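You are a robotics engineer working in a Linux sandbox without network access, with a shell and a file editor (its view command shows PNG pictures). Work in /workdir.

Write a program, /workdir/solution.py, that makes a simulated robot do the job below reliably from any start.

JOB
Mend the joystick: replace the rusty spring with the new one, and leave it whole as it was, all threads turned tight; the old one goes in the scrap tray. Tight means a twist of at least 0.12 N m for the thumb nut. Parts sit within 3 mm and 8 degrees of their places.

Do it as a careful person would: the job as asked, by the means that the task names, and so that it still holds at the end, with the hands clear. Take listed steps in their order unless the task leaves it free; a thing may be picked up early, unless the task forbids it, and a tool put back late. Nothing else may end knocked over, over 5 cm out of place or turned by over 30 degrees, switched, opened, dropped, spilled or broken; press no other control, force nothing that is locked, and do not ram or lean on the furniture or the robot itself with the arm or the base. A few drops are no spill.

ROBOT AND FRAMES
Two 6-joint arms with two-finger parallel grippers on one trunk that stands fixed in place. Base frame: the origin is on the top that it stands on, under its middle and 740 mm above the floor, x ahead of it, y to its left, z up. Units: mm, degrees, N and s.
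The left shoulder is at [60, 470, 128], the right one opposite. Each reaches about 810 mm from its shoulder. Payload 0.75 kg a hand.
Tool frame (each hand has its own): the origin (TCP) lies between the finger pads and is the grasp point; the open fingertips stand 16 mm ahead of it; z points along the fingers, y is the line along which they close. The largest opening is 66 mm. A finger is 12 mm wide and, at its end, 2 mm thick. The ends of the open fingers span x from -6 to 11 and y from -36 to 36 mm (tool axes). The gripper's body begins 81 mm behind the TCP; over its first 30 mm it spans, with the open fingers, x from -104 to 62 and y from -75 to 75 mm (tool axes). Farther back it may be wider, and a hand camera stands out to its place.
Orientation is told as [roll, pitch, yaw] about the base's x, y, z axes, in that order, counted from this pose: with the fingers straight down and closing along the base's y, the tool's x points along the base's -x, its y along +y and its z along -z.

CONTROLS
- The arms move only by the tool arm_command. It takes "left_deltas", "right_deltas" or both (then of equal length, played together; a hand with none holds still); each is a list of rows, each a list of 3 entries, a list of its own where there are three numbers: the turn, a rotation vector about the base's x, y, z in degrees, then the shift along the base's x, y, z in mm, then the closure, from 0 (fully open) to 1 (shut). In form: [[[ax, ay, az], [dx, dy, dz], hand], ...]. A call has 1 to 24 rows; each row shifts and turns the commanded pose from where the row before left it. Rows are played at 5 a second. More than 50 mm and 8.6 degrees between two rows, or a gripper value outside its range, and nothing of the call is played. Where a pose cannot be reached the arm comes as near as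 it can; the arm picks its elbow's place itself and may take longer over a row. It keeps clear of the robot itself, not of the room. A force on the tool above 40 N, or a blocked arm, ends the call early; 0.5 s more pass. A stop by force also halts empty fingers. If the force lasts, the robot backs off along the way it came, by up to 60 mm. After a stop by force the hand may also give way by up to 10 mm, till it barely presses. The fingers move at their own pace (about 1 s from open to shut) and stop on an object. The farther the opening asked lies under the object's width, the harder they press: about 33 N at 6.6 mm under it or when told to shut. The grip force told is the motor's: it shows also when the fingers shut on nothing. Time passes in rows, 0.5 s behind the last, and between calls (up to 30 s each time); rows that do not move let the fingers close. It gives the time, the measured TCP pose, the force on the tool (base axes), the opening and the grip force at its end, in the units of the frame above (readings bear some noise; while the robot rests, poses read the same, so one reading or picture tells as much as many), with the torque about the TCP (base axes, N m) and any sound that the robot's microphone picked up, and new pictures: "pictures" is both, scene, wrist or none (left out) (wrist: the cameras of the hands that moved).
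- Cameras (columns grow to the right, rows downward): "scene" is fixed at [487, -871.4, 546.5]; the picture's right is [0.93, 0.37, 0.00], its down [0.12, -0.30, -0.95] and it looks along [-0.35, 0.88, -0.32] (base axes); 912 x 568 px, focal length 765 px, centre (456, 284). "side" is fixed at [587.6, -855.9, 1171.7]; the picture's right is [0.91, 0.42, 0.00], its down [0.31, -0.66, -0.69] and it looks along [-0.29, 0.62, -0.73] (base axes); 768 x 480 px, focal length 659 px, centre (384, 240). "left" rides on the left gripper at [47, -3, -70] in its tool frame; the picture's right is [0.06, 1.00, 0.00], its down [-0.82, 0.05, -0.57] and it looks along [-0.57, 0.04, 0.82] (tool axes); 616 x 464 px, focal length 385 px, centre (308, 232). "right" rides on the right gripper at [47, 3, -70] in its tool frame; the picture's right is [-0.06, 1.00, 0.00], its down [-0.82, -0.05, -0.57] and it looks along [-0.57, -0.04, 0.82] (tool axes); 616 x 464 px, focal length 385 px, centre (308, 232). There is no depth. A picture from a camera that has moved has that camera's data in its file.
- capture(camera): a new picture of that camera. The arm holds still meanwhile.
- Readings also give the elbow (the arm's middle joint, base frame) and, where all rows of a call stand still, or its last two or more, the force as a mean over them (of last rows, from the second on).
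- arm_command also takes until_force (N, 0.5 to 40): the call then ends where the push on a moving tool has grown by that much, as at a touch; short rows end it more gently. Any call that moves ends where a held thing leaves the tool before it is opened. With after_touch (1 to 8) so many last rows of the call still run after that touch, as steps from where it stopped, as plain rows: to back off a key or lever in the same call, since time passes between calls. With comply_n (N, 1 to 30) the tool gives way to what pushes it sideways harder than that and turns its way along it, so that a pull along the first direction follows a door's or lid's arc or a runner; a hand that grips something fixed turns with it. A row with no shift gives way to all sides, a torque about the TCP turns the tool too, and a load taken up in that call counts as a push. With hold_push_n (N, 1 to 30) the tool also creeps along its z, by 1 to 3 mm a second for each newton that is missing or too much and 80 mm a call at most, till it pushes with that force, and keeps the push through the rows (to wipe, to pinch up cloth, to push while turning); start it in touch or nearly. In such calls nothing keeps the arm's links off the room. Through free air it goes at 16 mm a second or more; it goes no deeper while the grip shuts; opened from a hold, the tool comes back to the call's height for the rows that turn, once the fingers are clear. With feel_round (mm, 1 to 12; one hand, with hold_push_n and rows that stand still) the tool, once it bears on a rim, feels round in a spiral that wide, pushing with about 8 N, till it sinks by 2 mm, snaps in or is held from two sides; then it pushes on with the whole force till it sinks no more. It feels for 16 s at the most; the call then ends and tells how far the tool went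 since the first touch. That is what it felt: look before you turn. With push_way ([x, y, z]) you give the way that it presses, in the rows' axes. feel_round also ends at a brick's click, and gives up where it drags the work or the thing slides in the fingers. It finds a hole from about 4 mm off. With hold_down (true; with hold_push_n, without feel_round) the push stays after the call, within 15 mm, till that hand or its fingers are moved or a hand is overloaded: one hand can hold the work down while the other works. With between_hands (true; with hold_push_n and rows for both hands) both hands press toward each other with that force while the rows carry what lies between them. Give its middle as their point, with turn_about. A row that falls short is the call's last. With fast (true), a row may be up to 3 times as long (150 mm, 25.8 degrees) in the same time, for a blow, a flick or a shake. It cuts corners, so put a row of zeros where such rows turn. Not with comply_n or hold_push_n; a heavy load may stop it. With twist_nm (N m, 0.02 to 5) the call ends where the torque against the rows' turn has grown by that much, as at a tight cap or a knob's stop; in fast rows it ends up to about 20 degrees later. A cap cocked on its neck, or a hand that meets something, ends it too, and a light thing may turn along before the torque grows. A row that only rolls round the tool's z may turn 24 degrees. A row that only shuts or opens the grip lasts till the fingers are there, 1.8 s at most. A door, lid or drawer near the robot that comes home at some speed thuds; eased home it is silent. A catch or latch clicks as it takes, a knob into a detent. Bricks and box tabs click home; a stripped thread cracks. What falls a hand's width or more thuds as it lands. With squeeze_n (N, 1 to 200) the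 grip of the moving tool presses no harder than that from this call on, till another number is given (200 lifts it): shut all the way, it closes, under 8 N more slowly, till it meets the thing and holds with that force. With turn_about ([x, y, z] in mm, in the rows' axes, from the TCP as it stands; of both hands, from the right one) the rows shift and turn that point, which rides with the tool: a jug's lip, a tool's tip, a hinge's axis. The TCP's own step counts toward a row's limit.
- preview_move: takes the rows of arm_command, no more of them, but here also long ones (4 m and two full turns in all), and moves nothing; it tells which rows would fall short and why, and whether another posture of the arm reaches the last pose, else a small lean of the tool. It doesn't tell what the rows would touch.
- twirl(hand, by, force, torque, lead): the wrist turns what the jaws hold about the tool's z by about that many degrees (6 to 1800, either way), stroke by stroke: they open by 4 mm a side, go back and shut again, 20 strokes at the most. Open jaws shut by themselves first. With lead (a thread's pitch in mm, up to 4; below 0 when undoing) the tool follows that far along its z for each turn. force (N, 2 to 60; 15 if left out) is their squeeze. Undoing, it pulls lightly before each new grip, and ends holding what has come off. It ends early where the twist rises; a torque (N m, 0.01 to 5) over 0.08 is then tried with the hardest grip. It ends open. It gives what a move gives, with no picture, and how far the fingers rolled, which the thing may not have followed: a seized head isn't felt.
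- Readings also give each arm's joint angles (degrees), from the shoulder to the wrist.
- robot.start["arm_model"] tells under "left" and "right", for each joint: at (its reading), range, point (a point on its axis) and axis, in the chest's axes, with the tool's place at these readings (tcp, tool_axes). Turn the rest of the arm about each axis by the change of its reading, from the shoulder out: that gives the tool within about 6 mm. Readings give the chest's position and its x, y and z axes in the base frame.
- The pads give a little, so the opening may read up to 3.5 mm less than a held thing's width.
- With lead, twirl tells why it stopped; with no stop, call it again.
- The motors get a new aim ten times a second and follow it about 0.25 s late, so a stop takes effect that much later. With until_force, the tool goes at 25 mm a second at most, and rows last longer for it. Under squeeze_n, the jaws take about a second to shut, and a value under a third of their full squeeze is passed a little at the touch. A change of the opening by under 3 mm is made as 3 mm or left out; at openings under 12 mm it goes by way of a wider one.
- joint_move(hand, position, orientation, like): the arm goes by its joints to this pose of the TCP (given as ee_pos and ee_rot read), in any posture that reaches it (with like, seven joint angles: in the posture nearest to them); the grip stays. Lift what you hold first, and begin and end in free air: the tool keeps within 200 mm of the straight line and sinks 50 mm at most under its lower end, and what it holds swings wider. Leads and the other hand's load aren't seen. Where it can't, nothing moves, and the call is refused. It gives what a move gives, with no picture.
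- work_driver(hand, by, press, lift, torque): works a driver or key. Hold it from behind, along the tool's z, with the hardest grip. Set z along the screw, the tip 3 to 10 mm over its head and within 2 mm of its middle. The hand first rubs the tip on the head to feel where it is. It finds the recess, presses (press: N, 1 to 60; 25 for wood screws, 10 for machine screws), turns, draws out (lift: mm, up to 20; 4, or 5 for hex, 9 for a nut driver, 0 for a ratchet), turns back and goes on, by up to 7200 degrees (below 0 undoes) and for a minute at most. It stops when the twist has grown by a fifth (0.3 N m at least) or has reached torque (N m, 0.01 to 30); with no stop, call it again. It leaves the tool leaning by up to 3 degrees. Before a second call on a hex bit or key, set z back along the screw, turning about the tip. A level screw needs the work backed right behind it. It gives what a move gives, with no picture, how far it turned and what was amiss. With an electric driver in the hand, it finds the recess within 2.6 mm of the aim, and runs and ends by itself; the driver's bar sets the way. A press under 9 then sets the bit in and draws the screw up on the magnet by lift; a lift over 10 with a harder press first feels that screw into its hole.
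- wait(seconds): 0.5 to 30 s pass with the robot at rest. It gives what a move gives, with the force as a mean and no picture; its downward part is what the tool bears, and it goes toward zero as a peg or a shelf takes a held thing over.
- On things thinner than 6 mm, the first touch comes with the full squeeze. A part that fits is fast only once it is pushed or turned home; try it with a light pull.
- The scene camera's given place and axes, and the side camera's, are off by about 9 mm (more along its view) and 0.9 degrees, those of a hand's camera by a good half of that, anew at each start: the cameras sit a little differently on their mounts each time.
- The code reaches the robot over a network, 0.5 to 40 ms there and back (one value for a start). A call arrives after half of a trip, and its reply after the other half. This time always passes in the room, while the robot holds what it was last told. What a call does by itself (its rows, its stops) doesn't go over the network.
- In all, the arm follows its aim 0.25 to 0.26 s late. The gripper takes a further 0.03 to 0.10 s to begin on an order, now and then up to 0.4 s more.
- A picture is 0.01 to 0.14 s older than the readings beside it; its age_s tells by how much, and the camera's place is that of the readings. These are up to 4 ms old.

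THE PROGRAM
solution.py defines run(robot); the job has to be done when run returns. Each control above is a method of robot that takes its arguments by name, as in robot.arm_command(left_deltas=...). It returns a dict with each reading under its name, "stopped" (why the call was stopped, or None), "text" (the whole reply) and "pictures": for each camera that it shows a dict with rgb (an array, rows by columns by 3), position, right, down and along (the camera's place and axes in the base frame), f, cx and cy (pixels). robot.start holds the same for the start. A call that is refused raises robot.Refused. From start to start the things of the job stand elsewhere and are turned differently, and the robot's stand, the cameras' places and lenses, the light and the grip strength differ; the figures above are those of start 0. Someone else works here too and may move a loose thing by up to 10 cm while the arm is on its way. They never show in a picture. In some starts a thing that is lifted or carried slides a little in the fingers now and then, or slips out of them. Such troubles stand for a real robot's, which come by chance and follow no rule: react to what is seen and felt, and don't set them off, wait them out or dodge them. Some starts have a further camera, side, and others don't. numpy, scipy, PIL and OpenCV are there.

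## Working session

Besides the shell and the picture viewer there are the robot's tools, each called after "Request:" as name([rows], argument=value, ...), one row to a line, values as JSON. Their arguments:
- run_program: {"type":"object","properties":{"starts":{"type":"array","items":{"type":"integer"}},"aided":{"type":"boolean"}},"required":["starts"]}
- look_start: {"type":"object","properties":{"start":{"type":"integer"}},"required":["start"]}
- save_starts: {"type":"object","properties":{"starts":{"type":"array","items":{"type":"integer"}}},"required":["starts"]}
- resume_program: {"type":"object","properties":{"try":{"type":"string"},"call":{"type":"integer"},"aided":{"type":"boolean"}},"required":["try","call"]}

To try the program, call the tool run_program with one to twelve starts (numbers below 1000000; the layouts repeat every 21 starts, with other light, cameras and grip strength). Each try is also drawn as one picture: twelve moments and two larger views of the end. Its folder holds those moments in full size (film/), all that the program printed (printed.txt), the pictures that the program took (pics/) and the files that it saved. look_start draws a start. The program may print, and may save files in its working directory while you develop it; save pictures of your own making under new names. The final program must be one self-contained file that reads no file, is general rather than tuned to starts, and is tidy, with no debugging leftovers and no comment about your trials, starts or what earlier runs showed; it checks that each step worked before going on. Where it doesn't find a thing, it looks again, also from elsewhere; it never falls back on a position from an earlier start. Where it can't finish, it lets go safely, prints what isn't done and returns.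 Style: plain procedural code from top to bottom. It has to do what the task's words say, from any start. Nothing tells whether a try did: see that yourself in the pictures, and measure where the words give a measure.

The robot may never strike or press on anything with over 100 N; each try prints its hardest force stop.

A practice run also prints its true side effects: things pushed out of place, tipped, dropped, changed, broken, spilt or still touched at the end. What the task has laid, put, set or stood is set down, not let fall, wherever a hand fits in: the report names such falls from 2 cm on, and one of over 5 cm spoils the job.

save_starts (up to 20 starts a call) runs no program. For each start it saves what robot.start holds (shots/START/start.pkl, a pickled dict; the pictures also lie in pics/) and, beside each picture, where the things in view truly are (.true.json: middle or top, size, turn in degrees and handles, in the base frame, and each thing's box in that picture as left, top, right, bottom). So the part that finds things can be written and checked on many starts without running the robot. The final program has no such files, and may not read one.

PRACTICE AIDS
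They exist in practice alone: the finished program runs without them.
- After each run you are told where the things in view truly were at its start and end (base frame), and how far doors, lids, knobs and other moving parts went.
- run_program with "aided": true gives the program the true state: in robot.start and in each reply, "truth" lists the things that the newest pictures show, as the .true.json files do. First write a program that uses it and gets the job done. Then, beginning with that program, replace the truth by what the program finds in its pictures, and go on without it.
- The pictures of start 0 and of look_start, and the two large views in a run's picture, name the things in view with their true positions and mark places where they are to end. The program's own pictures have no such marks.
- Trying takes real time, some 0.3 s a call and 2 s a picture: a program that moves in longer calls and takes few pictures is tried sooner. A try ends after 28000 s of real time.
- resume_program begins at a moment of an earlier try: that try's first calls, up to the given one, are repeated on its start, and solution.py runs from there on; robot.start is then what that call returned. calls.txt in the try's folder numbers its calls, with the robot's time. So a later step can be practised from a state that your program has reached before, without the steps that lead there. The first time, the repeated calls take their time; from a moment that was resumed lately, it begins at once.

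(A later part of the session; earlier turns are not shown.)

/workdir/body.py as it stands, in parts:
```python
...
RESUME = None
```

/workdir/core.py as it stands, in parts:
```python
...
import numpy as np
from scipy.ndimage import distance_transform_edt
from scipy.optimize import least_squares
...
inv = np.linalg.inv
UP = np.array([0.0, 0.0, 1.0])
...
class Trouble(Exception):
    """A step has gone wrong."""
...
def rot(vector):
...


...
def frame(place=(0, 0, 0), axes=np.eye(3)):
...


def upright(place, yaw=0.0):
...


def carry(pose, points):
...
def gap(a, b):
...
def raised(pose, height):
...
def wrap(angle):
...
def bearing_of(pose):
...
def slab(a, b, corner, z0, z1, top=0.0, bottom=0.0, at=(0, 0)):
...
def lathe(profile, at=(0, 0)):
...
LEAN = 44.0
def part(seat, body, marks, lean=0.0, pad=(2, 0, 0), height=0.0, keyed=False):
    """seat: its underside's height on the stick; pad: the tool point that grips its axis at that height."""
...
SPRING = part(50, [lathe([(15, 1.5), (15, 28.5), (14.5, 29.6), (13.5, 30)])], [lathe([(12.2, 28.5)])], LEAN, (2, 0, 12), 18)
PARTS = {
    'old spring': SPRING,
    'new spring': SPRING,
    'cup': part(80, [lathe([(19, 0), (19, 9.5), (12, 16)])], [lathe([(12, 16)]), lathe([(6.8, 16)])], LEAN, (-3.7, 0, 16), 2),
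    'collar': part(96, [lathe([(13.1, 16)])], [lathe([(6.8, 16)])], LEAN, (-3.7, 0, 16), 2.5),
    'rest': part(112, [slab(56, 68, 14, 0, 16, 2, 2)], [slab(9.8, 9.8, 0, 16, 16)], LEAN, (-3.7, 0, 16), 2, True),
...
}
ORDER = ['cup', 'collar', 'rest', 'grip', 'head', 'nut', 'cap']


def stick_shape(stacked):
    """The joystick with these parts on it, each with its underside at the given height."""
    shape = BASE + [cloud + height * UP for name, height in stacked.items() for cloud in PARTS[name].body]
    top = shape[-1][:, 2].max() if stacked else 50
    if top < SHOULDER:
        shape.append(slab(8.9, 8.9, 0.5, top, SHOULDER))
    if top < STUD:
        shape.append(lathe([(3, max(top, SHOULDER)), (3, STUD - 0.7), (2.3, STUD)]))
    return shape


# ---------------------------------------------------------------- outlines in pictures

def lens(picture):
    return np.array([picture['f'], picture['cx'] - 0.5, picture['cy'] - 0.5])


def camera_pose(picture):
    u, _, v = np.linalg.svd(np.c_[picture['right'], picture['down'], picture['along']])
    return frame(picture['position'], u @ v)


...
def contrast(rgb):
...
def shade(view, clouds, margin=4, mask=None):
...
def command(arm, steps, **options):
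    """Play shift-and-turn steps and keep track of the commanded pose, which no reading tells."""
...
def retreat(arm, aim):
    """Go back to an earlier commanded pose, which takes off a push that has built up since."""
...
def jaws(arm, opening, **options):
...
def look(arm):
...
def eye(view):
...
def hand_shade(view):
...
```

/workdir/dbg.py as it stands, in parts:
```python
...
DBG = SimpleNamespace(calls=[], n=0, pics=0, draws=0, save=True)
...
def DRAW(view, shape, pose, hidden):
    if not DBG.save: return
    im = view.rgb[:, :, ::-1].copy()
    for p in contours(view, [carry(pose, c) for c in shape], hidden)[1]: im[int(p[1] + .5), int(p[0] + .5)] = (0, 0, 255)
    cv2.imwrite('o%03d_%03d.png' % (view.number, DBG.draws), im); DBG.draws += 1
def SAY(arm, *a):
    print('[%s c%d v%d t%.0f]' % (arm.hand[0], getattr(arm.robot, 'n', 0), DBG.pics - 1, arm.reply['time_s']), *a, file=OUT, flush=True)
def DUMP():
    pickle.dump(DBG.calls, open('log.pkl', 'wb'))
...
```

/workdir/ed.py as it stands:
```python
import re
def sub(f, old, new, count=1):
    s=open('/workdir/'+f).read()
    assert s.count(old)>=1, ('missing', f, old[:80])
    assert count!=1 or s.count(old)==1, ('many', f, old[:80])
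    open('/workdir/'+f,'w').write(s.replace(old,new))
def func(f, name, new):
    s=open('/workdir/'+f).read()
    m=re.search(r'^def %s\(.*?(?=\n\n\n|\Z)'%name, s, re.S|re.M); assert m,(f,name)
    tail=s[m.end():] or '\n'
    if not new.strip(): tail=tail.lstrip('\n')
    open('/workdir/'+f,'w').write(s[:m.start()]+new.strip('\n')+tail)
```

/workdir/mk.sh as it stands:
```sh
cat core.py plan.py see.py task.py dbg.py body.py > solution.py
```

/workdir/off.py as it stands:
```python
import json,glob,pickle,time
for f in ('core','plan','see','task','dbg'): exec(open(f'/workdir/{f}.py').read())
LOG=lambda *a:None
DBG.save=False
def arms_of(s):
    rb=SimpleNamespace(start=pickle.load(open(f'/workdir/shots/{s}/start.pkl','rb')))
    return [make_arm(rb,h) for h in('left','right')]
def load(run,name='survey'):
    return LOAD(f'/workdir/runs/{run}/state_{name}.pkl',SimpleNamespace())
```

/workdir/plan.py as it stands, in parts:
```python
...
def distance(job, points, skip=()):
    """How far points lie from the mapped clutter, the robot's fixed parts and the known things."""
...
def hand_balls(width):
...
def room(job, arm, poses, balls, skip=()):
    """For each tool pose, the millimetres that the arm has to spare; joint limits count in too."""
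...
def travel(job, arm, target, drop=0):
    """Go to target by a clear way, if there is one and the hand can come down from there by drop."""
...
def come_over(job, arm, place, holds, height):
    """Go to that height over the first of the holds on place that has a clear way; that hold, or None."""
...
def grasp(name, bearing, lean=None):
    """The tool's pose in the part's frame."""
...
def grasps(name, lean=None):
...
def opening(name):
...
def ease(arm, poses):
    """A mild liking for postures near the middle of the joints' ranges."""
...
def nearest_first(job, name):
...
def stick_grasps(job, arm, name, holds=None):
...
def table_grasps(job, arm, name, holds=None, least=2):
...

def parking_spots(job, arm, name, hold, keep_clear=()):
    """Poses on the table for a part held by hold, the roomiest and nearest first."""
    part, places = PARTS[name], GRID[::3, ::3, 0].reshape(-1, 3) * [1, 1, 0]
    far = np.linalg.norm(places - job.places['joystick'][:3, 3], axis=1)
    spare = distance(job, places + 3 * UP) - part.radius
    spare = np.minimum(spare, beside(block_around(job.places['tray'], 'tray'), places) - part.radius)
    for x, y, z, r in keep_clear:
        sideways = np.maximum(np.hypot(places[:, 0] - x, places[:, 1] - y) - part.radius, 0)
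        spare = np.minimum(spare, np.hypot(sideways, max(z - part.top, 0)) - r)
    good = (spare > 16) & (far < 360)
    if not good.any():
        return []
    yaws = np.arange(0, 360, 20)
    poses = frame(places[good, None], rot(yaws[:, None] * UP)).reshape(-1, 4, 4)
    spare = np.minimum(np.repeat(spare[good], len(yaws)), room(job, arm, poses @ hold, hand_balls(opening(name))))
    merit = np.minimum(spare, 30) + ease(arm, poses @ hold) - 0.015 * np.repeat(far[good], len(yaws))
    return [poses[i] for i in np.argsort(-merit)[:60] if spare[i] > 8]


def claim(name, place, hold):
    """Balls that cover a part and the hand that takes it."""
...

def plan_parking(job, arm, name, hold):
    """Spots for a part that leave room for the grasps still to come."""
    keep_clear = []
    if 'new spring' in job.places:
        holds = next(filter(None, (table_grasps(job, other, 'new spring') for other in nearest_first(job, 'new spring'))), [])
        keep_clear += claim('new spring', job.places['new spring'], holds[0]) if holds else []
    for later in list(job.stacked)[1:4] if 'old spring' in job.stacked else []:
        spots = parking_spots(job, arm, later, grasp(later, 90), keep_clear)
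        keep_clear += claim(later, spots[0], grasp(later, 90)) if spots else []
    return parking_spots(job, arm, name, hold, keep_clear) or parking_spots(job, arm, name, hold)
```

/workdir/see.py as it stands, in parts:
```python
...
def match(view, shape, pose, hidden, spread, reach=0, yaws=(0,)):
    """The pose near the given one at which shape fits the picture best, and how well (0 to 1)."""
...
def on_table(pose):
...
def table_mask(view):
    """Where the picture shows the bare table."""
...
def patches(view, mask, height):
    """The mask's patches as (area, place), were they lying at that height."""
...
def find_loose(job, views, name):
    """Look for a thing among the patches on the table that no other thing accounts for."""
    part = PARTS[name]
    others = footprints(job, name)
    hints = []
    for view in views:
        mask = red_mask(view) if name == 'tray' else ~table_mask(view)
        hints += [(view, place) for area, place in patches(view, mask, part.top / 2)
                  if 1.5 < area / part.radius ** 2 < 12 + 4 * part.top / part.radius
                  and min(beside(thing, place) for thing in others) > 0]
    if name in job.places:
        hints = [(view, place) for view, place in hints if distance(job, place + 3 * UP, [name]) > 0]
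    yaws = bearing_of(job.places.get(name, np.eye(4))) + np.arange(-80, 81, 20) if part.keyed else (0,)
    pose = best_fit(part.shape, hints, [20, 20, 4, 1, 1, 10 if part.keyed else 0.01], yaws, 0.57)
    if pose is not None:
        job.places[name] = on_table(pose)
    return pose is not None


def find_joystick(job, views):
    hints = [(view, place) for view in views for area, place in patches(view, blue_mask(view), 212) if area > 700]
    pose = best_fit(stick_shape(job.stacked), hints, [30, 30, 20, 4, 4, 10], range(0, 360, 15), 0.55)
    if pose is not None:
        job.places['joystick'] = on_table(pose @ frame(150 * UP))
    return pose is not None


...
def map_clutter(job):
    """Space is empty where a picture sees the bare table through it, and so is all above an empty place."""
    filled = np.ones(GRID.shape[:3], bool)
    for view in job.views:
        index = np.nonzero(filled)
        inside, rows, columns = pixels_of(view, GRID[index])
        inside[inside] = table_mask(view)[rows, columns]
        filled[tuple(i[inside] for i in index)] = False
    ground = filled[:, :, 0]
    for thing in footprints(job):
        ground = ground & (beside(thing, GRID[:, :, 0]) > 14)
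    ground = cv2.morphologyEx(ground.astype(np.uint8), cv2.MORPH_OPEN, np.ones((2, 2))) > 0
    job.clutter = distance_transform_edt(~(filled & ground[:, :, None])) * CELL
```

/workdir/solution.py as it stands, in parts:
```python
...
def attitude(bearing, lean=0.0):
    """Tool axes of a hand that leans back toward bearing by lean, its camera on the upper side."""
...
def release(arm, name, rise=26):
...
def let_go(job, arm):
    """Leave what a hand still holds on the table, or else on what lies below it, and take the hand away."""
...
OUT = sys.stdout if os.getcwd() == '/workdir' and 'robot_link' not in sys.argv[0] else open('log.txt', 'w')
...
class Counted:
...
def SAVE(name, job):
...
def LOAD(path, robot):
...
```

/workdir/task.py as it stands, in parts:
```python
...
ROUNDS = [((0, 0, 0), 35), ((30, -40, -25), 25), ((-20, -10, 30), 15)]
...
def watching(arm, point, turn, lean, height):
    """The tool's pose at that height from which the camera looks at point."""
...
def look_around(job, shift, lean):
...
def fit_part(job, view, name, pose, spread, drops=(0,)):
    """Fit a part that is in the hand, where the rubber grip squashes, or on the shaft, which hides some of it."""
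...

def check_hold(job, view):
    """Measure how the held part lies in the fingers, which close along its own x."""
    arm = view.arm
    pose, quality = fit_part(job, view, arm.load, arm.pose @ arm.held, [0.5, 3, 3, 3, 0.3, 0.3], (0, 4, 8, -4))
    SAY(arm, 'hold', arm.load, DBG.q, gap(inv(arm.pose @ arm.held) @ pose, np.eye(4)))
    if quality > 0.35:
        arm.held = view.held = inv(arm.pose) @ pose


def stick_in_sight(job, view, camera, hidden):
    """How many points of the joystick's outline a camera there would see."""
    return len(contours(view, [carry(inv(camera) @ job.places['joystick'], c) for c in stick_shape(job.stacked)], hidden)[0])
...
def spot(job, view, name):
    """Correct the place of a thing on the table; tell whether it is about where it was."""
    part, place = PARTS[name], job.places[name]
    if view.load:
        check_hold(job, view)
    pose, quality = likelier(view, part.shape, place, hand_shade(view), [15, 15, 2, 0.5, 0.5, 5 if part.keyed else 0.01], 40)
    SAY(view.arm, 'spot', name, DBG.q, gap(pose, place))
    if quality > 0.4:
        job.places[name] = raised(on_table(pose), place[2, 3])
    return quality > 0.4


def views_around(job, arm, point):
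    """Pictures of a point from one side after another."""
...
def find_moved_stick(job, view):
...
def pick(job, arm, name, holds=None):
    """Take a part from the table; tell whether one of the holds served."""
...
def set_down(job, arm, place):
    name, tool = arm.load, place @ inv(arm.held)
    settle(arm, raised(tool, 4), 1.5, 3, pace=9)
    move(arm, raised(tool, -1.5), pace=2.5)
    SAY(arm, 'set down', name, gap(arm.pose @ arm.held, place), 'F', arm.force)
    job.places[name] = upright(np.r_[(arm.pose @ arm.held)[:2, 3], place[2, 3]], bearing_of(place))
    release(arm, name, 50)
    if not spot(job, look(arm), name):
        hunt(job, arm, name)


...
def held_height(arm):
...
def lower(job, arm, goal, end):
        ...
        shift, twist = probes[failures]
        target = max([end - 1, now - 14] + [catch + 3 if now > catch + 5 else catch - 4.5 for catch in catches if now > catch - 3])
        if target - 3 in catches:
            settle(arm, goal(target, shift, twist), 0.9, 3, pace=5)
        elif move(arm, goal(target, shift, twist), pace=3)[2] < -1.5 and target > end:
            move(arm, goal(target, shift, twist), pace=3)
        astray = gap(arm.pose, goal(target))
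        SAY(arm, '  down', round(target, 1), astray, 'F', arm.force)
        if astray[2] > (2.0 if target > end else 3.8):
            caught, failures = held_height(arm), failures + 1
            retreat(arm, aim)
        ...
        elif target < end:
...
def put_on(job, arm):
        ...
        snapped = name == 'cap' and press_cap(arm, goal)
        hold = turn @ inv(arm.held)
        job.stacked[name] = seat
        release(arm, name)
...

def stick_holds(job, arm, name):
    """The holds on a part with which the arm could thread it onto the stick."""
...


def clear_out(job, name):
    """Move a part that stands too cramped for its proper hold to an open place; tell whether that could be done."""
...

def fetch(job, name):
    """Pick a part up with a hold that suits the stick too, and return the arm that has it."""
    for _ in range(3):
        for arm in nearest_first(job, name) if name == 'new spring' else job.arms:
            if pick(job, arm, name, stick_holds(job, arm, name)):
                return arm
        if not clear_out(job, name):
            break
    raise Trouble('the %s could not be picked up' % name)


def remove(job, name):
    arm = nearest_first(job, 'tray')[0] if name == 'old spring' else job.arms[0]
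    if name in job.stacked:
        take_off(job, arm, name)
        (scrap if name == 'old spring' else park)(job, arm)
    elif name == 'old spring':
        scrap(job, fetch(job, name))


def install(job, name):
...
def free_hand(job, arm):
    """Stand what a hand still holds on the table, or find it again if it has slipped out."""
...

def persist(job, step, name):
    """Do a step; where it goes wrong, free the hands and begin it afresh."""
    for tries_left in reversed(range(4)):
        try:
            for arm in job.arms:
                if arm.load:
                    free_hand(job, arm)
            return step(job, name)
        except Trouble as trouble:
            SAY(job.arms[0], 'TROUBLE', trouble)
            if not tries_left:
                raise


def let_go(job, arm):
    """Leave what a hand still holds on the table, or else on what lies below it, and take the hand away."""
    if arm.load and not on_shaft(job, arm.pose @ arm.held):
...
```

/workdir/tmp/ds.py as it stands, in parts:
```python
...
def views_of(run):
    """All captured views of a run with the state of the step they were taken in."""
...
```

View /workdir/tmp/m.png

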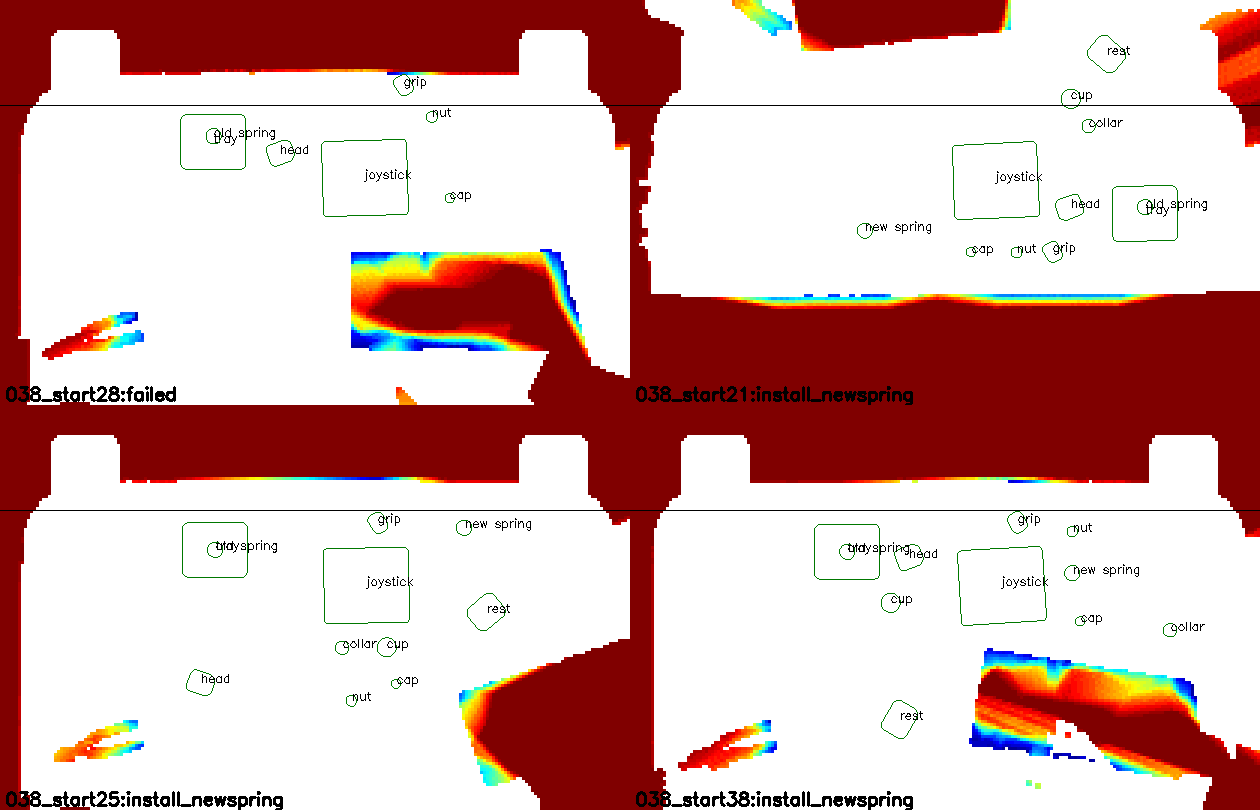

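```bash
cd /workdir
mkdir -p old/v038 && cp core.py plan.py see.py task.py main.py body.py dbg.py old/v038/
for d in runs/038_*; do echo "$d: $(grep -h 'hold .* spring' $d/log.txt | sed 's/.*hold \(...\) spring/\1/; s/[][,]/ /g' | awk '{printf "%s %.2f/%.2f z%.1f r%.0f | ", substr($1,1,1),$2,$3,$6,$7}')"; done | cut -c1-330; echo; grep -h " hold " runs/038_*/log.txt | grep -v spring | sed 's/.*hold //; s/[][,]/ /g' | awk '{if ($6>2.5||$6<-2.5||$7>2.5||$7<-2.5||$5>2.5||$5<-2.5) print}' | tr -s ' '
```

```text
runs/038_start19: n 0.77/0.77 z-0.9 r0 | n 0.77/0.69 z-0.2 r-0 | o 0.72/0.72 z-1.6 r0 | o 0.96/0.96 z-0.1 r-0 | n 0.72/0.76 z-1.7 r-0 | n 0.77/0.77 z0.2 r-0 | n 0.81/0.81 z-0.1 r0 | n 0.45/0.54 z-8.0 r1 | n 0.48/0.57 z-1.6 r-2 | 
runs/038_start20: o 0.65/0.66 z-1.1 r1 | o 0.98/0.98 z0.1 r-0 | n 0.49/0.79 z-1.9 r-1 | n 0.67/0.76 z-3.1 r1 | n 0.82/0.81 z0.1 r0 | n 0.47/0.55 z1.4 r-2 | n 0.49/0.47 z-1.3 r-0 | 
runs/038_start21: o 0.69/0.68 z-0.6 r0 | o 0.94/0.94 z-0.2 r-0 | n 0.62/0.76 z-2.6 r-0 | n 0.62/0.73 z-6.5 r-1 | n 0.68/0.72 z2.0 r-0 | n 0.75/0.74 z0.2 r-0 | n 0.39/0.50 z5.2 r-1 | n 0.35/0.44 z-3.2 r-2 | n 0.40/0.42 z-1.5 r0 | n 0.46/0.48 z-1.7 r0 | 
runs/038_start22: o 0.71/0.71 z-0.2 r0 | o 0.98/0.98 z-0.1 r-0 | n 0.49/0.80 z-4.8 r-0 | n 0.72/0.70 z0.1 r0 | n 0.75/0.76 z0.2 r0 | n 0.51/0.54 z0.0 r0 | 
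runs/038_start24: n 0.75/0.78 z-2.2 r0 | n 0.71/0.82 z-1.4 r2 | o 0.73/0.72 z-1.5 r0 | o 0.96/0.96 z-0.1 r-0 | n 0.41/0.72 z-2.0 r-0 | n 0.73/0.76 z-0.2 r0 | n 0.73/0.76 z0.3 r-0 | n 0.56/0.62 z-0.7 r-0 | 
runs/038_start25: o 0.69/0.69 z-1.2 r0 | o 0.94/0.94 z-0.1 r-0 | n 0.70/0.74 z-1.4 r-0 | n 0.77/0.77 z0.0 r-0 | n 0.78/0.81 z0.2 r0 | n 0.51/0.52 z-0.6 r-0 | 
runs/038_start26: o 0.71/0.71 z-2.2 r0 | o 0.95/0.95 z0.3 r-0 | n 0.63/0.82 z-4.9 r-0 | n 0.69/0.69 z0.8 r-0 | n 0.76/0.72 z0.1 r-0 | n 0.52/0.54 z-0.3 r-0 | n 0.36/0.48 z-4.6 r-1 | 
runs/038_start27: n 0.67/0.77 z-4.0 r1 | n 0.71/0.83 z2.0 r-1 | o 0.74/0.73 z-0.9 r0 | o 0.98/0.98 z0.2 r-0 | n 0.54/0.80 z-1.9 r-2 | n 0.51/0.71 z-5.7 r-1 | n 0.69/0.78 z4.3 r1 | n 0.51/0.55 z-0.7 r-0 | n 0.45/0.55 z-1.8 r-1 | n 0.45/0.57 z-1.0 r-2 | 
runs/038_start28: o 0.66/0.66 z0.3 r1 | o 0.99/0.99 z-0.1 r-0 | n 0.41/0.73 z-4.7 r-1 | n 0.63/0.76 z-8.5 r0 | n 0.72/0.72 z0.5 r0 | n 0.38/0.54 z-6.6 r-0 | n 0.36/0.56 z-1.5 r-2 | n 0.68/0.75 z-0.2 r2 | n 0.72/0.74 z0.0 r1 | n 0.60/0.58 z-0.1 r-0 | n 0.56/0.58 z-1.9 r0 | n 0.53/0.55 z-2.1 r0 | 
runs/038_start30: o 0.71/0.71 z-1.4 r0 | o 0.96/0.97 z-0.2 r0 | n 0.56/0.85 z-2.0 r-0 | n 0.77/0.78 z0.2 r0 | n 0.78/0.81 z0.7 r0 | n 0.88/0.85 z-0.5 r0 | n 0.48/0.51 z0.7 r-0 | n 0.45/0.50 z-1.1 r-0 | 
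runs/038_start31: o 0.59/0.59 z-0.9 r0 | o 0.98/0.98 z-0.0 r-0 | n 0.51/0.82 z-2.3 r-0 | n 0.74/0.74 z0.0 r-0 | n 0.66/0.74 z-4.1 r1 | n 0.59/0.59 z0.0 r-0 | 
runs/038_start38: o 0.69/0.68 z-1.4 r0 | o 0.98/0.98 z-0.1 r-0 | n 0.78/0.71 z-1.2 r0 | n 0.77/0.83 z0.0 r0 | n 0.73/0.76 z0.3 r0 | n 0.57/0.57 z-0.5 r-0 | 

nut 0.77 0.76 0. 0. 2.6 -0. 0. 0. 
rest 1.0 1.0 0. 1.4 -3. 0.7 0.1 0. 
collar 0.93 1.0 -0. -0.3 -3.9 0.2 -0. 0. 
nut 0.9 0.98 -0. 0.7 -0.4 4.7 -0. 0. 
cap 0.86 0.86 -0.3 0.9 -2.9 0.1 -0. -0. 
cap 1.0 1.0 -0.3 0.2 -2.7 0.1 -0. 0. 
grip 0.33 0.42 -0.1 1. -9.2 1.5 0.3 0. 
grip 0.33 0.73 -0.1 0.1 -5.3 0. 0.2 0. 
```

```bash
cd /workdir && cat runs/038_*/log.txt runs/034_*/log.txt | grep " spot " | sed 's/.* spot //; s/ spring/spring/; s/[][,]/ /g' | awk '{q=($3>$2+0.07)?$3:$2; print $1, q}' | sort -k1,1 -k2,2n | awk '{n[$1]++; if ($2>0.3 && c[$1]++<12) s[$1]=s[$1]" "$2} END {for (k in s) print k, n[k], s[k]}'
```

```text
cap 46  0.94 0.96 0.96 0.96 0.96 0.96 0.96 0.98 0.98 0.98 0.98 0.98
nut 50  0.57 0.85 0.87 0.89 0.9 0.9 0.9 0.91 0.92 0.92 0.92 0.94
rest 48  0.73 0.76 0.8 0.8 0.81 0.81 0.81 0.82 0.84 0.84 0.85 0.86
oldspring 12  0.88 0.91 0.92 0.92 0.93 0.94 0.95 0.95 0.95 0.97 0.97 0.98
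newspring 41  0.52 0.52 0.53 0.55 0.6 0.62 0.64 0.65 0.66 0.67 0.67 0.67
cup 48  0.88 0.88 0.89 0.89 0.89 0.89 0.89 0.89 0.89 0.9 0.9 0.9
head 60  0.78 0.78 0.79 0.8 0.81 0.81 0.82 0.84 0.85 0.85 0.85 0.85
tray 24  0.88 0.89 0.89 0.89 0.9 0.9 0.9 0.9 0.9 0.91 0.91 0.91
grip 101  0.31 0.31 0.31 0.31 0.43 0.43 0.43 0.46 0.46 0.48 0.48 0.48
collar 51  0.57 0.63 0.63 0.66 0.67 0.68 0.79 0.83 0.88 0.94 0.97 0.99
```

```bash
cd /workdir && cat > tmp/e1.py <<'EOF'
from ed import *
sub('core.py', """ORDER = ['cup', 'collar', 'rest', 'grip', 'head', 'nut', 'cap']
""", """ORDER = ['cup', 'collar', 'rest', 'grip', 'head', 'nut', 'cap']
UNDERSIDES = {'cup': [lathe([(6.8, 0)])], 'head': [slab(9.8, 9.8, 0, 0, 0)], 'cap': [lathe([(9, 0)]), lathe([(3, 0)])],
              'nut': [lathe([(6, 0), (6, 5)]), lathe([(3.25, 0)])]}
SPINS = {'rest': (0, 90), 'grip': (0, 90), 'head': (0, 90, 180, 270)}
LIES = {}


def add_lies(name):
    \"\"\"Model each way in which a part can rest; after is the one that a quarter turn about its x leads to.\"\"\"
    whole = PARTS[name]
    LIES[name] = SimpleNamespace(name=name, after=None, own=np.eye(4))
    turns = [('%s on side %d' % (name, spin // 90 + 1), rot([-90, 0, 0]) @ rot(spin * UP), name) for spin in SPINS.get(name, (0,))]
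    turns += [(name + ' upside down', rot([180, 0, 0]), name + ' on side 1')] * (name in UNDERSIDES)
    for lie, turn, after in turns:
        corner, size = (whole.hull @ turn.T).min(0), np.ptp(whole.hull @ turn.T, axis=0)
        own = frame(-corner - size * [0.5, 0.5, 0], turn)
        body = sorted((carry(own, cloud) for cloud in whole.body), key=lambda cloud: cloud[:, 2].max())
        PARTS[lie] = part(0, body, [], LEAN, (2.4, 0, 14), size[2] / 2, whole.keyed or after == name)
        LIES[lie] = SimpleNamespace(name=name, after=after, own=own)


for piece in ['old spring', 'new spring'] + ORDER:
    add_lies(piece)
""")
# parking for several holds
sub('plan.py', '''def parking_spots(job, arm, name, hold, keep_clear=()):
    """Poses on the table for a part held by hold, the roomiest and nearest first."""''', '''def parking_spots(job, arm, name, holds, keep_clear=()):
    """Poses on the table for a part that leave room for each of the holds, the roomiest and nearest first."""''')
sub('plan.py', '''    spare = np.minimum(np.repeat(spare[good], len(yaws)), room(job, arm, poses @ hold, hand_balls(opening(name))))
    merit = np.minimum(spare, 30) + ease(arm, poses @ hold) - 0.015 * np.repeat(far[good], len(yaws))
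''', '''    spare, merit = np.repeat(spare[good], len(yaws)), -0.015 * np.repeat(far[good], len(yaws))
    for hold in holds:
        spare = np.minimum(spare, room(job, arm, poses @ hold, hand_balls(opening(name))))
        merit = merit + ease(arm, poses @ hold)
    merit = merit + np.minimum(spare, 30)
''')
sub('plan.py', "def plan_parking(job, arm, name, hold):", "def plan_parking(job, arm, name, holds):")
sub('plan.py', """        holds = next(filter(None, (table_grasps(job, other, 'new spring') for other in nearest_first(job, 'new spring'))), [])
        keep_clear += claim('new spring', job.places['new spring'], holds[0]) if holds else []""", """        ways = next(filter(None, (table_grasps(job, other, 'new spring') for other in nearest_first(job, 'new spring'))), [])
        keep_clear += claim('new spring', job.places['new spring'], ways[0]) if ways else []""")
sub('plan.py', "parking_spots(job, arm, later, grasp(later, 90), keep_clear)", "parking_spots(job, arm, later, [grasp(later, 90)], keep_clear)")
sub('plan.py', "    return parking_spots(job, arm, name, hold, keep_clear) or parking_spots(job, arm, name, hold)",
 "    return (parking_spots(job, arm, name, holds, keep_clear) or parking_spots(job, arm, name, holds)\n            or parking_spots(job, arm, name, holds[:1]))")
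# seeing
sub('see.py', """    if name in job.places:
        hints = [(view, place) for view, place in hints if distance(job, place + 3 * UP, [name]) > 0]
    yaws = bearing_of(job.places.get(name, np.eye(4))) + np.arange(-80, 81, 20) if part.keyed else (0,)
""", """    yaws = range(-80, 81, 20) if part.keyed else (0,)
""")
sub('see.py', """def find_joystick(job, views):""", '''def strange_patches(job, view, name):
    """Places where something of about the part's size hides table that should be in plain sight."""
    camera, (rows, columns) = eye(view), view.image.shape[:2]
    pixels = np.stack(np.meshgrid(np.arange(2, columns, 4), np.arange(2, rows, 4)), -1)
    rays = np.dstack([(pixels - view.k[1:]) / view.k[0], np.ones(pixels.shape[:2])]) @ camera[:3, :3].T
    rays = rays / np.maximum(-rays[..., 2:], 0.05)
    heights = np.arange(3, 280, 12)[:, None, None, None]
    plain = (distance(job, camera[:3, 3] + rays * (camera[2, 3] - heights), [name]) > 6).all(0)
    plain = cv2.resize(plain.astype(np.uint8), (columns, rows), interpolation=cv2.INTER_NEAREST) > 0
    hidden = shade(view, [carry(inv(camera) @ job.places['tray'], PARTS['tray'].hull)], 6, cv2.dilate(hand_shade(view), np.ones((9, 9))))
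    size = PARTS[name].width * PARTS[name].top
    return [place for area, place in patches(view, plain & (hidden == 0) & ~table_mask(view), 12) if 0.4 < area / size < 12]


def find_joystick(job, views):''')
sub('see.py', '''    ground = cv2.morphologyEx(ground.astype(np.uint8), cv2.MORPH_OPEN, np.ones((2, 2))) > 0
''', '''    ground = cv2.morphologyEx(ground.astype(np.uint8), cv2.MORPH_OPEN, np.ones((2, 2))) > 0
    beyond_edge = binary_dilation(filled[:, :, 0].all(1), iterations=3)
    filled[beyond_edge, :, 1:] = False
''')
sub('core.py', "import distance_transform_edt", "import binary_dilation, distance_transform_edt")
# task
func('task.py', 'check_hold', '''
def check_hold(job, view):
    """Measure how the held part lies in the fingers, which close along its own x; a spring's coils hide its depth."""
    arm, before = view.arm, view.arm.pose @ view.arm.held
    pose, quality = fit_part(job, view, arm.load, before, [0.5, 3, 3, 3, 0.3, 0.3], (0, 4, 8, -4))
    SAY(arm, 'hold', arm.load, DBG.q, gap(inv(before) @ pose, np.eye(4)))
    if PARTS[arm.load] is SPRING:
        pose = pose @ frame((inv(pose) @ before)[2, 3] * UP)
    if quality > 0.35:
        arm.held = view.held = inv(arm.pose) @ pose
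''')
sub('task.py', '''    if quality > 0.4:
        job.places[name] = raised(on_table(pose), place[2, 3])
    return quality > 0.4''', '''    if quality > 0.45:
        job.places[name] = raised(on_table(pose), place[2, 3])
    return quality > 0.45''')
func('task.py', 'hunt', '''
def close_views(job, place):
    """Pictures of a place on the table from three sides, each from as near as there is room."""
    arm = min(job.arms, key=lambda arm: np.linalg.norm(arm.shoulder - place))
    jaws(arm, 66)
    return [look(arm) for side in (0, 120, 240)
            if any(travel(job, arm, watching(arm, place + 12 * UP, side + turn, 0, height))
                   for height in (90, 150, 220, 345) for turn in (0, 35, -35))]


def agreement(views, lie, pose):
    """How well a part that rests so at pose fits all the pictures, its far features hidden by its near ones."""
    name, qualities = LIES[lie].name, []
    features = [carry(LIES[lie].own, cloud) for cloud in PARTS[name].shape + UNDERSIDES.get(name, [])]
    for view in views:
        camera = (inv(pose) @ eye(view))[:3, 3]
        shape = sorted(features, key=lambda cloud: -np.linalg.norm(cloud.mean(0) - camera))
        qualities.append(match(view, shape, pose, hand_shade(view), [3, 3, 1.5, 0.5, 0.5, 3], 12)[1])
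    return np.mean(qualities)


def examine(job, name, place):
    """Look closely whether a part is at place, and how it rests; a change has to be clear to count."""
    views, fits = close_views(job, place), []
    for lie in [lie for lie in LIES if LIES[lie].name == LIES[name].name]:
        keyed = PARTS[lie].keyed
        for view in views:
            pose = match(view, PARTS[lie].body, upright(place), hand_shade(view), [30, 30, 1.5, 0.5, 0.5, 10 if keyed else 0.01],
                         100, range(0, 180, 15) if keyed else (0,))[0]
            for yaw in (0, 180)[:1 + keyed]:
                turned = raised(on_table(pose), place[2]) @ upright((0, 0, 0), yaw)
                as_before = lie == name and (not keyed or turned[:3, 0] @ job.places[name][:3, 0] > 0)
                fits.append((agreement(views, lie, turned) + 0.05 * as_before, lie, turned))
    quality, lie, pose = max(fits, key=lambda fit: fit[0], default=(0, None, None))
    DBG.examined(job, name, place, views, fits)
    if quality < 0.5:
        return False
    del job.places[name]
    job.places[lie] = pose
    if lie != name:
        raise Trouble('the %s has fallen over' % LIES[name].name)
    return True


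def leads(job, arm, name):
    """Places where a lost part may be, the likeliest first."""
    last = job.places[name][:3, 3]
    for view in views_around(job, arm, last + PARTS[name].top * UP):
        yield from sorted(strange_patches(job, view, name), key=lambda place: np.linalg.norm(place - last))
    yield from (last, job.places['tray'][:3, 3] + 4 * UP)
    for view in look_around(job, *ROUNDS[0]):
        yield from strange_patches(job, view, name)


def hunt(job, arm, name):
    """Look from several sides for a thing that is not where it was."""
    last, tried = job.places[name], []
    if name in LIES:
        for place in leads(job, arm, name):
            if all(np.linalg.norm(place - other) > 25 for other in tried):
                tried.append(place)
                if examine(job, name, place):
                    SAY(arm, 'hunted', name, gap(job.places[name], last))
                    return
    else:
        for view in views_around(job, arm, last[:3, 3] + PARTS[name].top * UP):
            if find_moved_stick(job, view) if name == 'joystick' else find_loose(job, [view], name):
                SAY(arm, 'hunted', name, gap(job.places[name], last))
                return
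    raise Trouble('the %s is not to be found' % name)
''')
sub('task.py', '''    job.places[name] = upright(np.r_[(arm.pose @ arm.held)[:2, 3], place[2, 3]], bearing_of(place))
''', '''    job.places[name] = upright(np.r_[(arm.pose @ arm.held)[:2, 3], place[2, 3]], bearing_of(place))
    command(arm, [np.r_[2.5 * UP, 0, 0, 0]])
''')
func('task.py', 'park', '''
def park(job, arm, *next_hold):
    """Stand the held part on the table where the hand has room to take it again, by this hold or by the next."""
    name = arm.load
    spots = plan_parking(job, arm, name, [inv(arm.held), *next_hold])
    tool = come_over(job, arm, np.eye(4), [place @ inv(arm.held) for place in spots], 40)
    if tool is None:
        raise Trouble('there is no room on the table for the %s' % name)
    place = tool @ arm.held
    check_hold(job, look(arm))
    set_down(job, arm, place)
''')
sub('task.py', '''        if astray[2] > (2.0 if target > end else 3.8):
''', '''        if astray[2] > 3 and PARTS[arm.load] is SPRING and held_height(arm) < SPRING.seat + 12:
            arm.held = inv(arm.pose) @ raised(arm.pose @ arm.held, SPRING.seat - held_height(arm))
            retreat(arm, aim)
            break
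        if astray[2] > (2.0 if target > end else 3.8):
''')
sub('task.py', "        hold = turn @ inv(arm.held)\n", "        hold = grasp(name, bearing_of(turn @ inv(arm.held)))\n")
func('task.py', 'stick_holds', '''
def proper_holds(job, arm, name):
    """The holds with which the arm could turn a fallen part over, or thread a standing one onto the stick."""
    holds = [grasp(name, 90)] if LIES[name].after else stick_grasps(job, arm, name)
    return holds if PARTS[name].keyed or not holds else grasps(name)
''')
func('task.py', 'fetch', '''
def fetch(job, name):
    """Pick a part up by a proper hold, and return the arm that has it."""
    for _ in range(3):
        for arm in job.arms if name in ORDER else nearest_first(job, name):
            if pick(job, arm, name, proper_holds(job, arm, name)):
                return arm
        if not clear_out(job, name):
            break
    raise Trouble('the %s could not be picked up' % name)


def turn_over(job, lie):
    """Give a fallen part a quarter turn: take it with the hand leaning one way and set it down leaning the other."""
    arm, after = fetch(job, lie), LIES[lie].after
    arm.load, arm.held = after, arm.held @ LIES[lie].own @ inv(LIES[after].own)
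    park(job, arm, grasp(after, 90))
    if not examine(job, after, job.places[after][:3, 3]):
        hunt(job, arm, after)
''')
func('task.py', 'persist', '''
def persist(job, step, name):
    """Do a step; where it goes wrong, free the hands, stand up what has fallen and begin it afresh."""
    for tries_left in reversed(range(6)):
        try:
            for arm in job.arms:
                if arm.load:
                    free_hand(job, arm)
            while fallen := [lie for lie in job.places if lie in LIES and LIES[lie].after]:
                turn_over(job, fallen[0])
            return step(job, name)
        except Trouble as trouble:
            SAY(job.arms[0], 'TROUBLE', trouble)
            if not tries_left:
                raise
''')
sub('dbg.py', "def DUMP():", '''def _examined(job, name, place, views, fits):
    best = {}
    for q, lie, pose in fits:
        k = lie.replace(LIES[lie].name, '').strip() or 'up'
        best.setdefault(k, []).append((round(float(q), 2), round(bearing_of(pose))))
    SAY(job.arms[0], 'examine', name, place, [v.number for v in views], {k: sorted(set(v))[::-1][:1] + [x for x in sorted(set(v))[::-1] if abs(wrap(x[1] - max(v)[1])) > 90][:1] for k, v in best.items()})
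    if fits and DBG.save:
        q, lie, pose = max(fits, key=lambda f: f[0]); DBG.draw = True; agreement(views, lie, pose); DBG.draw = False
        for v in views: v.image = None
        robot = job.arms[0].robot
        for a in job.arms: a.robot = None
        keep = job.views; job.views = []
        pickle.dump((job, name, place, views), open('exam_%03d.pkl' % views[0].number, 'wb'))
        job.views = keep
        for a in job.arms: a.robot = robot
DBG.examined = _examined; DBG.draw = False
def DUMP():''')
sub('dbg.py', "    if not DBG.save: return\n", "    if not DBG.save or (sys._getframe(2).f_code.co_name in ('examine', 'agreement') and not DBG.draw): return\n")
EOF
python3 tmp/e1.py 2>&1 || PYTHONPATH=. python3 tmp/e1.py; python3 lint.py; cat tmp/body_main.py | diff - body.py && echo same
```

```text
unused local in PIC {'arm'}
unused top [] dup set()
same
```

```bash
cd /workdir && grep -c "def strange_patches" see.py; cat > tmp/sp.py <<'EOF'
exec(open('/workdir/tmp/ds.py').read().split("if __name__")[0])
import time
def test(run,state,name,nums):
    job0,views=views_of(run); views={v.number:v for v in views}
    map_clutter(job0)
    job=load(run,state); job.clutter=job0.clutter
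    for n in nums:
        v=views[n]; v.image=contrast(v.rgb); t=time.time()
        print(run,name,n,job.places[name][:3,3],[p[:2].round() for p in strange_patches(job,v,name)],round(time.time()-t,1))
test('038_start28','install_grip','grip',[109,110,112,114])
test('038_start25','remove_grip','head',[44])
for run in ['038_start20','038_start21','038_start38','038_start30']:
    job=load(run); map_clutter(job)
    print(run,[len(strange_patches(job,v,'new spring')) for v in job.views])
    job.places['cap']=np.eye(4)
    print(run,[[tuple(p[:2].round().astype(int).tolist()) for p in strange_patches(job,v,'cap')] for v in job.views])
EOF
python3 tmp/sp.py
```

```text
1
038_start28 grip 109 [ 24.3 125.6   0. ] [array([-40., 179.])] 0.5
038_start28 grip 110 [ 24.3 125.6   0. ] [array([-41., 183.]), array([258.,  17.])] 0.5
038_start28 grip 112 [ 24.3 125.6   0. ] [array([-41., 178.])] 0.5
038_start28 grip 114 [ 24.3 125.6   0. ] [array([-41., 177.])] 0.5
038_start25 head 44 [ 345.5 -230.    -0. ] [array([ 348., -235.])] 0.5
038_start20 [1, 1, 1, 1, 1, 0, 0, 3, 0, 0, 0, 2, 0, 1, 0, 2, 3, 1, 0, 1, 1, 0, 1, 2]
038_start20 [[], [(681, 23)], [(327, 312)], [], [], [(346, 239)], [], [(689, -29)], [], [], [], [(25, 83)], [], [], [(156, -236)], [(319, 317), (409, -396), (437, -352)], [(408, -381), (436, -455), (169, -566), (234, -567), (300, -567), (476, -527), (582, -495)], [], [], [], [(345, 209), (221, 322), (292, 416), (264, 529), (256, 562)], [(339, 244), (324, 307), (309, 363), (267, 535), (251, 603)], [(201, 334), (177, 325), (273, 519), (262, 560), (255, 629)], [(667, 67), (325, 305)]]
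038_start21 [2, 0, 3, 0, 2, 1, 3, 1, 3, 0, 2, 2, 2, 1, 3, 6, 6, 2, 3, 2, 3, 4, 0, 1]
038_start21 [[(366, 106), (366, 241), (366, 426)], [], [(367, -69), (364, -27), (364, 54), (363, 384)], [], [(-377, 186), (362, 98)], [(373, -245), (372, -85)], [(370, -209), (371, -255), (371, -416), (216, -599), (270, -598)], [], [(366, -90), (367, -408)], [], [(364, -78), (362, -132), (364, -176), (364, -200)], [(371, -87), (371, -246)], [(368, -322), (368, -246), (367, -176), (367, -98)], [(362, 69), (362, 148)], [(355, 279), (356, 178), (356, -11), (358, -87)], [(353, 337), (352, 125), (352, 58), (353, 14), (355, -240)], [(360, 303), (360, 241), (362, -76), (363, -178), (363, -285), (362, -386), (363, -458), (332, -567)], [(242, -207), (368, -443)], [(362, -183), (361, 5)], [(362, 374)], [(358, -171), (359, -86), (356, 97), (357, 136), (356, 177), (355, 197), (356, 225), (353, 440), (353, 476)], [(365, -85), (-115, 3), (362, 30), (361, 56), (361, 206), (360, 305), (359, 397), (361, 440), (361, 490), (358, 582), (357, 673)], [(366, 49)], [(360, 239)]]
038_start38 [1, 2, 1, 1, 1, 2, 1, 5, 1, 0, 0, 2, 1, 1, 1, 4, 4, 1, 1, 1, 1, 1, 0, 1]
038_start38 [[], [(684, 52)], [], [], [], [], [(671, -161)], [(321, 57), (366, 49), (412, 43), (685, 10), (59, -284), (614, -355), (689, -340)], [(349, 49), (417, 39)], [], [], [(285, 69)], [], [], [], [(273, 71), (348, 32), (412, -3), (526, -59), (408, -382), (441, -344)], [(320, 39), (447, -347), (207, -560), (279, -559), (348, -559)], [], [(326, 53)], [], [], [], [], [(437, 44), (403, 49)]]
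038_start30 [1, 0, 2, 2, 2, 3, 4, 1, 3, 1, 3, 2, 3, 1, 3, 4, 4, 3, 2, 3, 3, 3, 1, 2]
038_start30 [[(371, 350)], [], [(368, 81), (368, 390)], [(-380, 278), (362, 303)], [(366, 108)], [(372, -88), (372, 117), (372, 215)], [(370, -220), (371, -367), (371, -511)], [], [(368, -70), (367, -399)], [(363, -314)], [(254, 211), (366, -121)], [(372, 214), (372, 132), (372, 51), (372, -32), (372, -110), (372, -194), (372, -265)], [(367, -193), (367, 188)], [(366, 100)], [(273, 497), (361, 202), (360, -72)], [(358, 329), (358, 55), (358, -266), (356, -335), (356, -361), (355, -392), (355, -422), (356, -456)], [(364, 254), (281, -227), (328, -565), (360, -552)], [(369, 174), (368, 21), (279, -231)], [], [(-371, 249), (367, 506), (368, 460), (367, 383), (368, 33)], [(361, -129), (360, 155)], [(365, -33), (-110, 5), (365, 320), (365, 496), (363, 571), (362, 659), (362, 695)], [(371, 54)], [(365, 229)]]
```

```bash
cd /workdir && python3 - <<'EOF'
from ed import *
sub('see.py', """    size = PARTS[name].width * PARTS[name].top
    return [place for area, place in patches(view, plain & (hidden == 0) & ~table_mask(view), 12) if 0.4 < area / size < 12]
""", """    strange = cv2.morphologyEx((plain & (hidden == 0) & ~table_mask(view)).astype(np.uint8), cv2.MORPH_OPEN, np.ones((11, 11)))
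    return [place for area, place in patches(view, strange, 12) if 0.5 < area / (PARTS[name].width * PARTS[name].top) < 10]
""")
sub('see.py', "[name]) > 6).all(0)", "[name]) > 8).all(0)")
EOF
python3 tmp/sp.py | cut -c1-700
```

```text
038_start28 grip 109 [ 24.3 125.6   0. ] [array([-40., 179.])] 0.4
038_start28 grip 110 [ 24.3 125.6   0. ] [array([-41., 183.]), array([263.,  16.])] 0.5
038_start28 grip 112 [ 24.3 125.6   0. ] [array([-41., 178.])] 0.5
038_start28 grip 114 [ 24.3 125.6   0. ] [array([-41., 177.])] 0.5
038_start25 head 44 [ 345.5 -230.    -0. ] [array([ 348., -236.])] 0.4
038_start20 [1, 1, 1, 1, 1, 0, 0, 3, 0, 0, 0, 2, 0, 1, 0, 1, 2, 1, 0, 1, 1, 0, 1, 2]
038_start20 [[], [(681, 23)], [], [], [], [], [], [], [], [], [], [(24, 83)], [], [], [], [], [], [], [], [], [], [], [], [(667, 66)]]
038_start21 [0, 0, 0, 0, 1, 1, 1, 1, 1, 0, 1, 2, 1, 0, 0, 1, 0, 1, 1, 1, 1, 1, 0, 0]
038_start21 [[], [], [], [], [(-379, 187)], [], [], [], [], [], [], [], [], [], [], [], [], [], [], [], [], [(-117, 1)], [], []]
038_start38 [1, 2, 1, 1, 1, 2, 0, 4, 0, 0, 0, 2, 1, 1, 1, 1, 1, 1, 1, 1, 1, 0, 0, 1]
038_start38 [[], [(684, 50)], [], [], [], [], [(671, -153)], [(685, 9), (57, -285), (614, -355), (690, -342)], [], [], [], [], [], [], [], [], [], [], [], [], [], [], [], []]
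038_start30 [0, 0, 0, 1, 1, 1, 1, 1, 1, 0, 2, 2, 1, 0, 1, 1, 0, 1, 1, 1, 1, 0, 0, 1]
038_start30 [[], [], [], [(-380, 277)], [], [], [], [], [], [], [], [], [], [], [(274, 498)], [], [], [], [], [(-371, 249)], [], [], [], []]
```

```bash
cd /workdir && grep CHECKPOINT runs/038_start20/log.txt runs/038_start21/log.txt | grep "install_newspring"; cat > tmp/body_tip.py <<'EOF'
import traceback
def tip(job, name, lie):
    """test only: lay a part over"""
    cur = name
    while cur != lie:
        to = name + ' on side 1' if cur == name else lie
        top = PARTS[cur].top / 2
        H = lambda b: frame(top * UP - attitude(b, 44) @ [2.4, 0, 14], attitude(b, 44))
        holds = [H(b) for b in ((270,) if PARTS[cur].keyed else range(0, 360, 10))]
        for _ in range(3):
            arm = next((a for a in nearest_first(job, cur) if pick(job, a, cur, holds)), None)
            if arm: break
            for a in job.arms:
                if pick(job, a, cur, [h for lean in (0, 20) for h in grasps(cur, lean)]):
                    park(job, a, H(270)); break
        flip = np.eye(4) if PARTS[cur].keyed else upright((0, 0, 0), 180)
        arm.load, arm.held = to, arm.held @ flip @ LIES[cur].own @ inv(LIES[to].own)
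        SAY(arm, 'TEST tip', cur, '->', to)
        park(job, arm, frame(PARTS[to].top / 2 * UP - attitude(270, 44) @ [2.4, 0, 14], attitude(270, 44)))
        cur = to
    last = job.places.pop(lie)
    job.places[name] = upright(last[:3, 3] + [30, 20, 0], 77)
    return arm
def toss(job, name, height, tilt):
    arm = fetch(job, name)
    place = plan_parking(job, arm, name, [inv(arm.held)])[0]
    tool = raised(place @ inv(arm.held), height)
    tool = frame(tool[:3, 3], rot(tilt * tool[:3, 1]) @ tool[:3, :3])
    assert travel(job, arm, tool)
    last = arm.pose @ arm.held
    SAY(arm, 'TEST drop', name, last[:3, 3])
    release(arm, name)
    job.places[name] = on_table(last)
    return arm
def run(robot):
    robot = Counted(robot)
    first = LOAD(RESUME[0].rsplit('/', 1)[0] + '/state_survey.pkl', robot); map_clutter(first)
    job = LOAD(RESUME[0], robot); job.clutter = first.clutter
    for name, how in RESUME[1]:
        try:
            SAY(job.arms[0], '===== TEST', name, how)
            SAVE('test_' + name.replace(' ', ''), job)
            arm = tip(job, name, name + ' ' + how) if isinstance(how, str) else toss(job, name, *how)
            SAY(arm, '===== TEST recover', name)
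            once = []
            def step(job, name):
                if not once:
                    once.append(1); hunt(job, arm, name)
            persist(job, step, name)
            print('ok', name, how, job.places[name][:3, 3], round(bearing_of(job.places[name])), robot.n)
        except Exception as e:
            print('FAILED', repr(e), name, how, robot.n); traceback.print_exc(file=OUT); OUT.flush()
            for a in job.arms: let_go(job, a)
            for k in [k for k in job.places if k in LIES and LIES[k].after]: job.places[LIES[k].name] = job.places.pop(k)
    for arm in job.arms: let_go(job, arm)
    DUMP()
EOF
cp tmp/body_tip.py body.py; echo "RESUME=('/workdir/runs/038_start20/state_install_newspring.pkl', [('cup','upside down'),('nut','upside down'),('cap','upside down'),('head','upside down'),('grip',(100,-20)),('collar','on side 1'),('new spring','on side 1')])" >> body.py; ./mk.sh; python3 -c "import ast;ast.parse(open('solution.py').read())"
```

```text
runs/038_start20/log.txt:CHECKPOINT install_newspring call 520
runs/038_start21/log.txt:CHECKPOINT install_newspring call 532bash: ./mk.sh: Permission denied
```

```bash
cd /workdir && sh mk.sh && tail -2 solution.py
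```

```text
    DUMP()
RESUME=('/workdir/runs/038_start20/state_install_newspring.pkl', [('cup','upside down'),('nut','upside down'),('cap','upside down'),('head','upside down'),('grip',(100,-20)),('collar','on side 1'),('new spring','on side 1')])
```

Request:
resume_program(try="038_start20", call=520)

```text
start 20: the program ran to its end; ended at 1794 s after 730 calls; force stops 0; side effects: none; picture: runs/039_start20/film.png
truly, at the start (base frame, mm): new spring middle [196.0, 292.0, 15.0], turned -113.0 degrees; spring cup middle [150.0, 100.0, 88.0], turned -90.0 degrees; spacer collar middle [150.0, 100.0, 104.0], turned -90.0 degrees; hand rest middle [150.0, 100.0, 120.0], turned -90.0 degrees; rubber grip middle [150.0, 100.0, 158.0], turned -90.0 degrees; stick head middle [148.0, 100.0, 204.0], turned -90.0 degrees; thumb nut middle [150.0, 100.0, 229.0], turned -90.0 degrees; end cap middle [150.0, 100.0, 246.0], turned -90.0 degrees; rusty spring middle [150.0, 100.0, 65.0], turned -90.0 degrees; scrap top [80.0, -200.0, 4.0], turned -90.0 degrees; joystick leaflet middle [397.0, 443.0, 133.0], turned -76.0 degrees; pliers middle [453.0, -443.0, 8.0], turned -75.0 degrees; torch middle [600.0, -400.0, 22.0], turned -100.0 degrees
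truly, at the end (base frame, mm): 
FAILED Trouble('the cup has fallen over') cup upside down 573
ok nut upside down [207.1 291.5   0. ] 0 689
FAILED Trouble('the cap has fallen over') cap upside down 796
ok head upside down [330.3  56.3   0. ] -180 1030
FAILED Trouble('the grip on side 2 could not be picked up') grip (100, -20) 1105
FAILED Trouble('the right arm was held up on its way') collar on side 1 1127
ok new spring on side 1 [112.5 270.8   0. ] 0 1243
```

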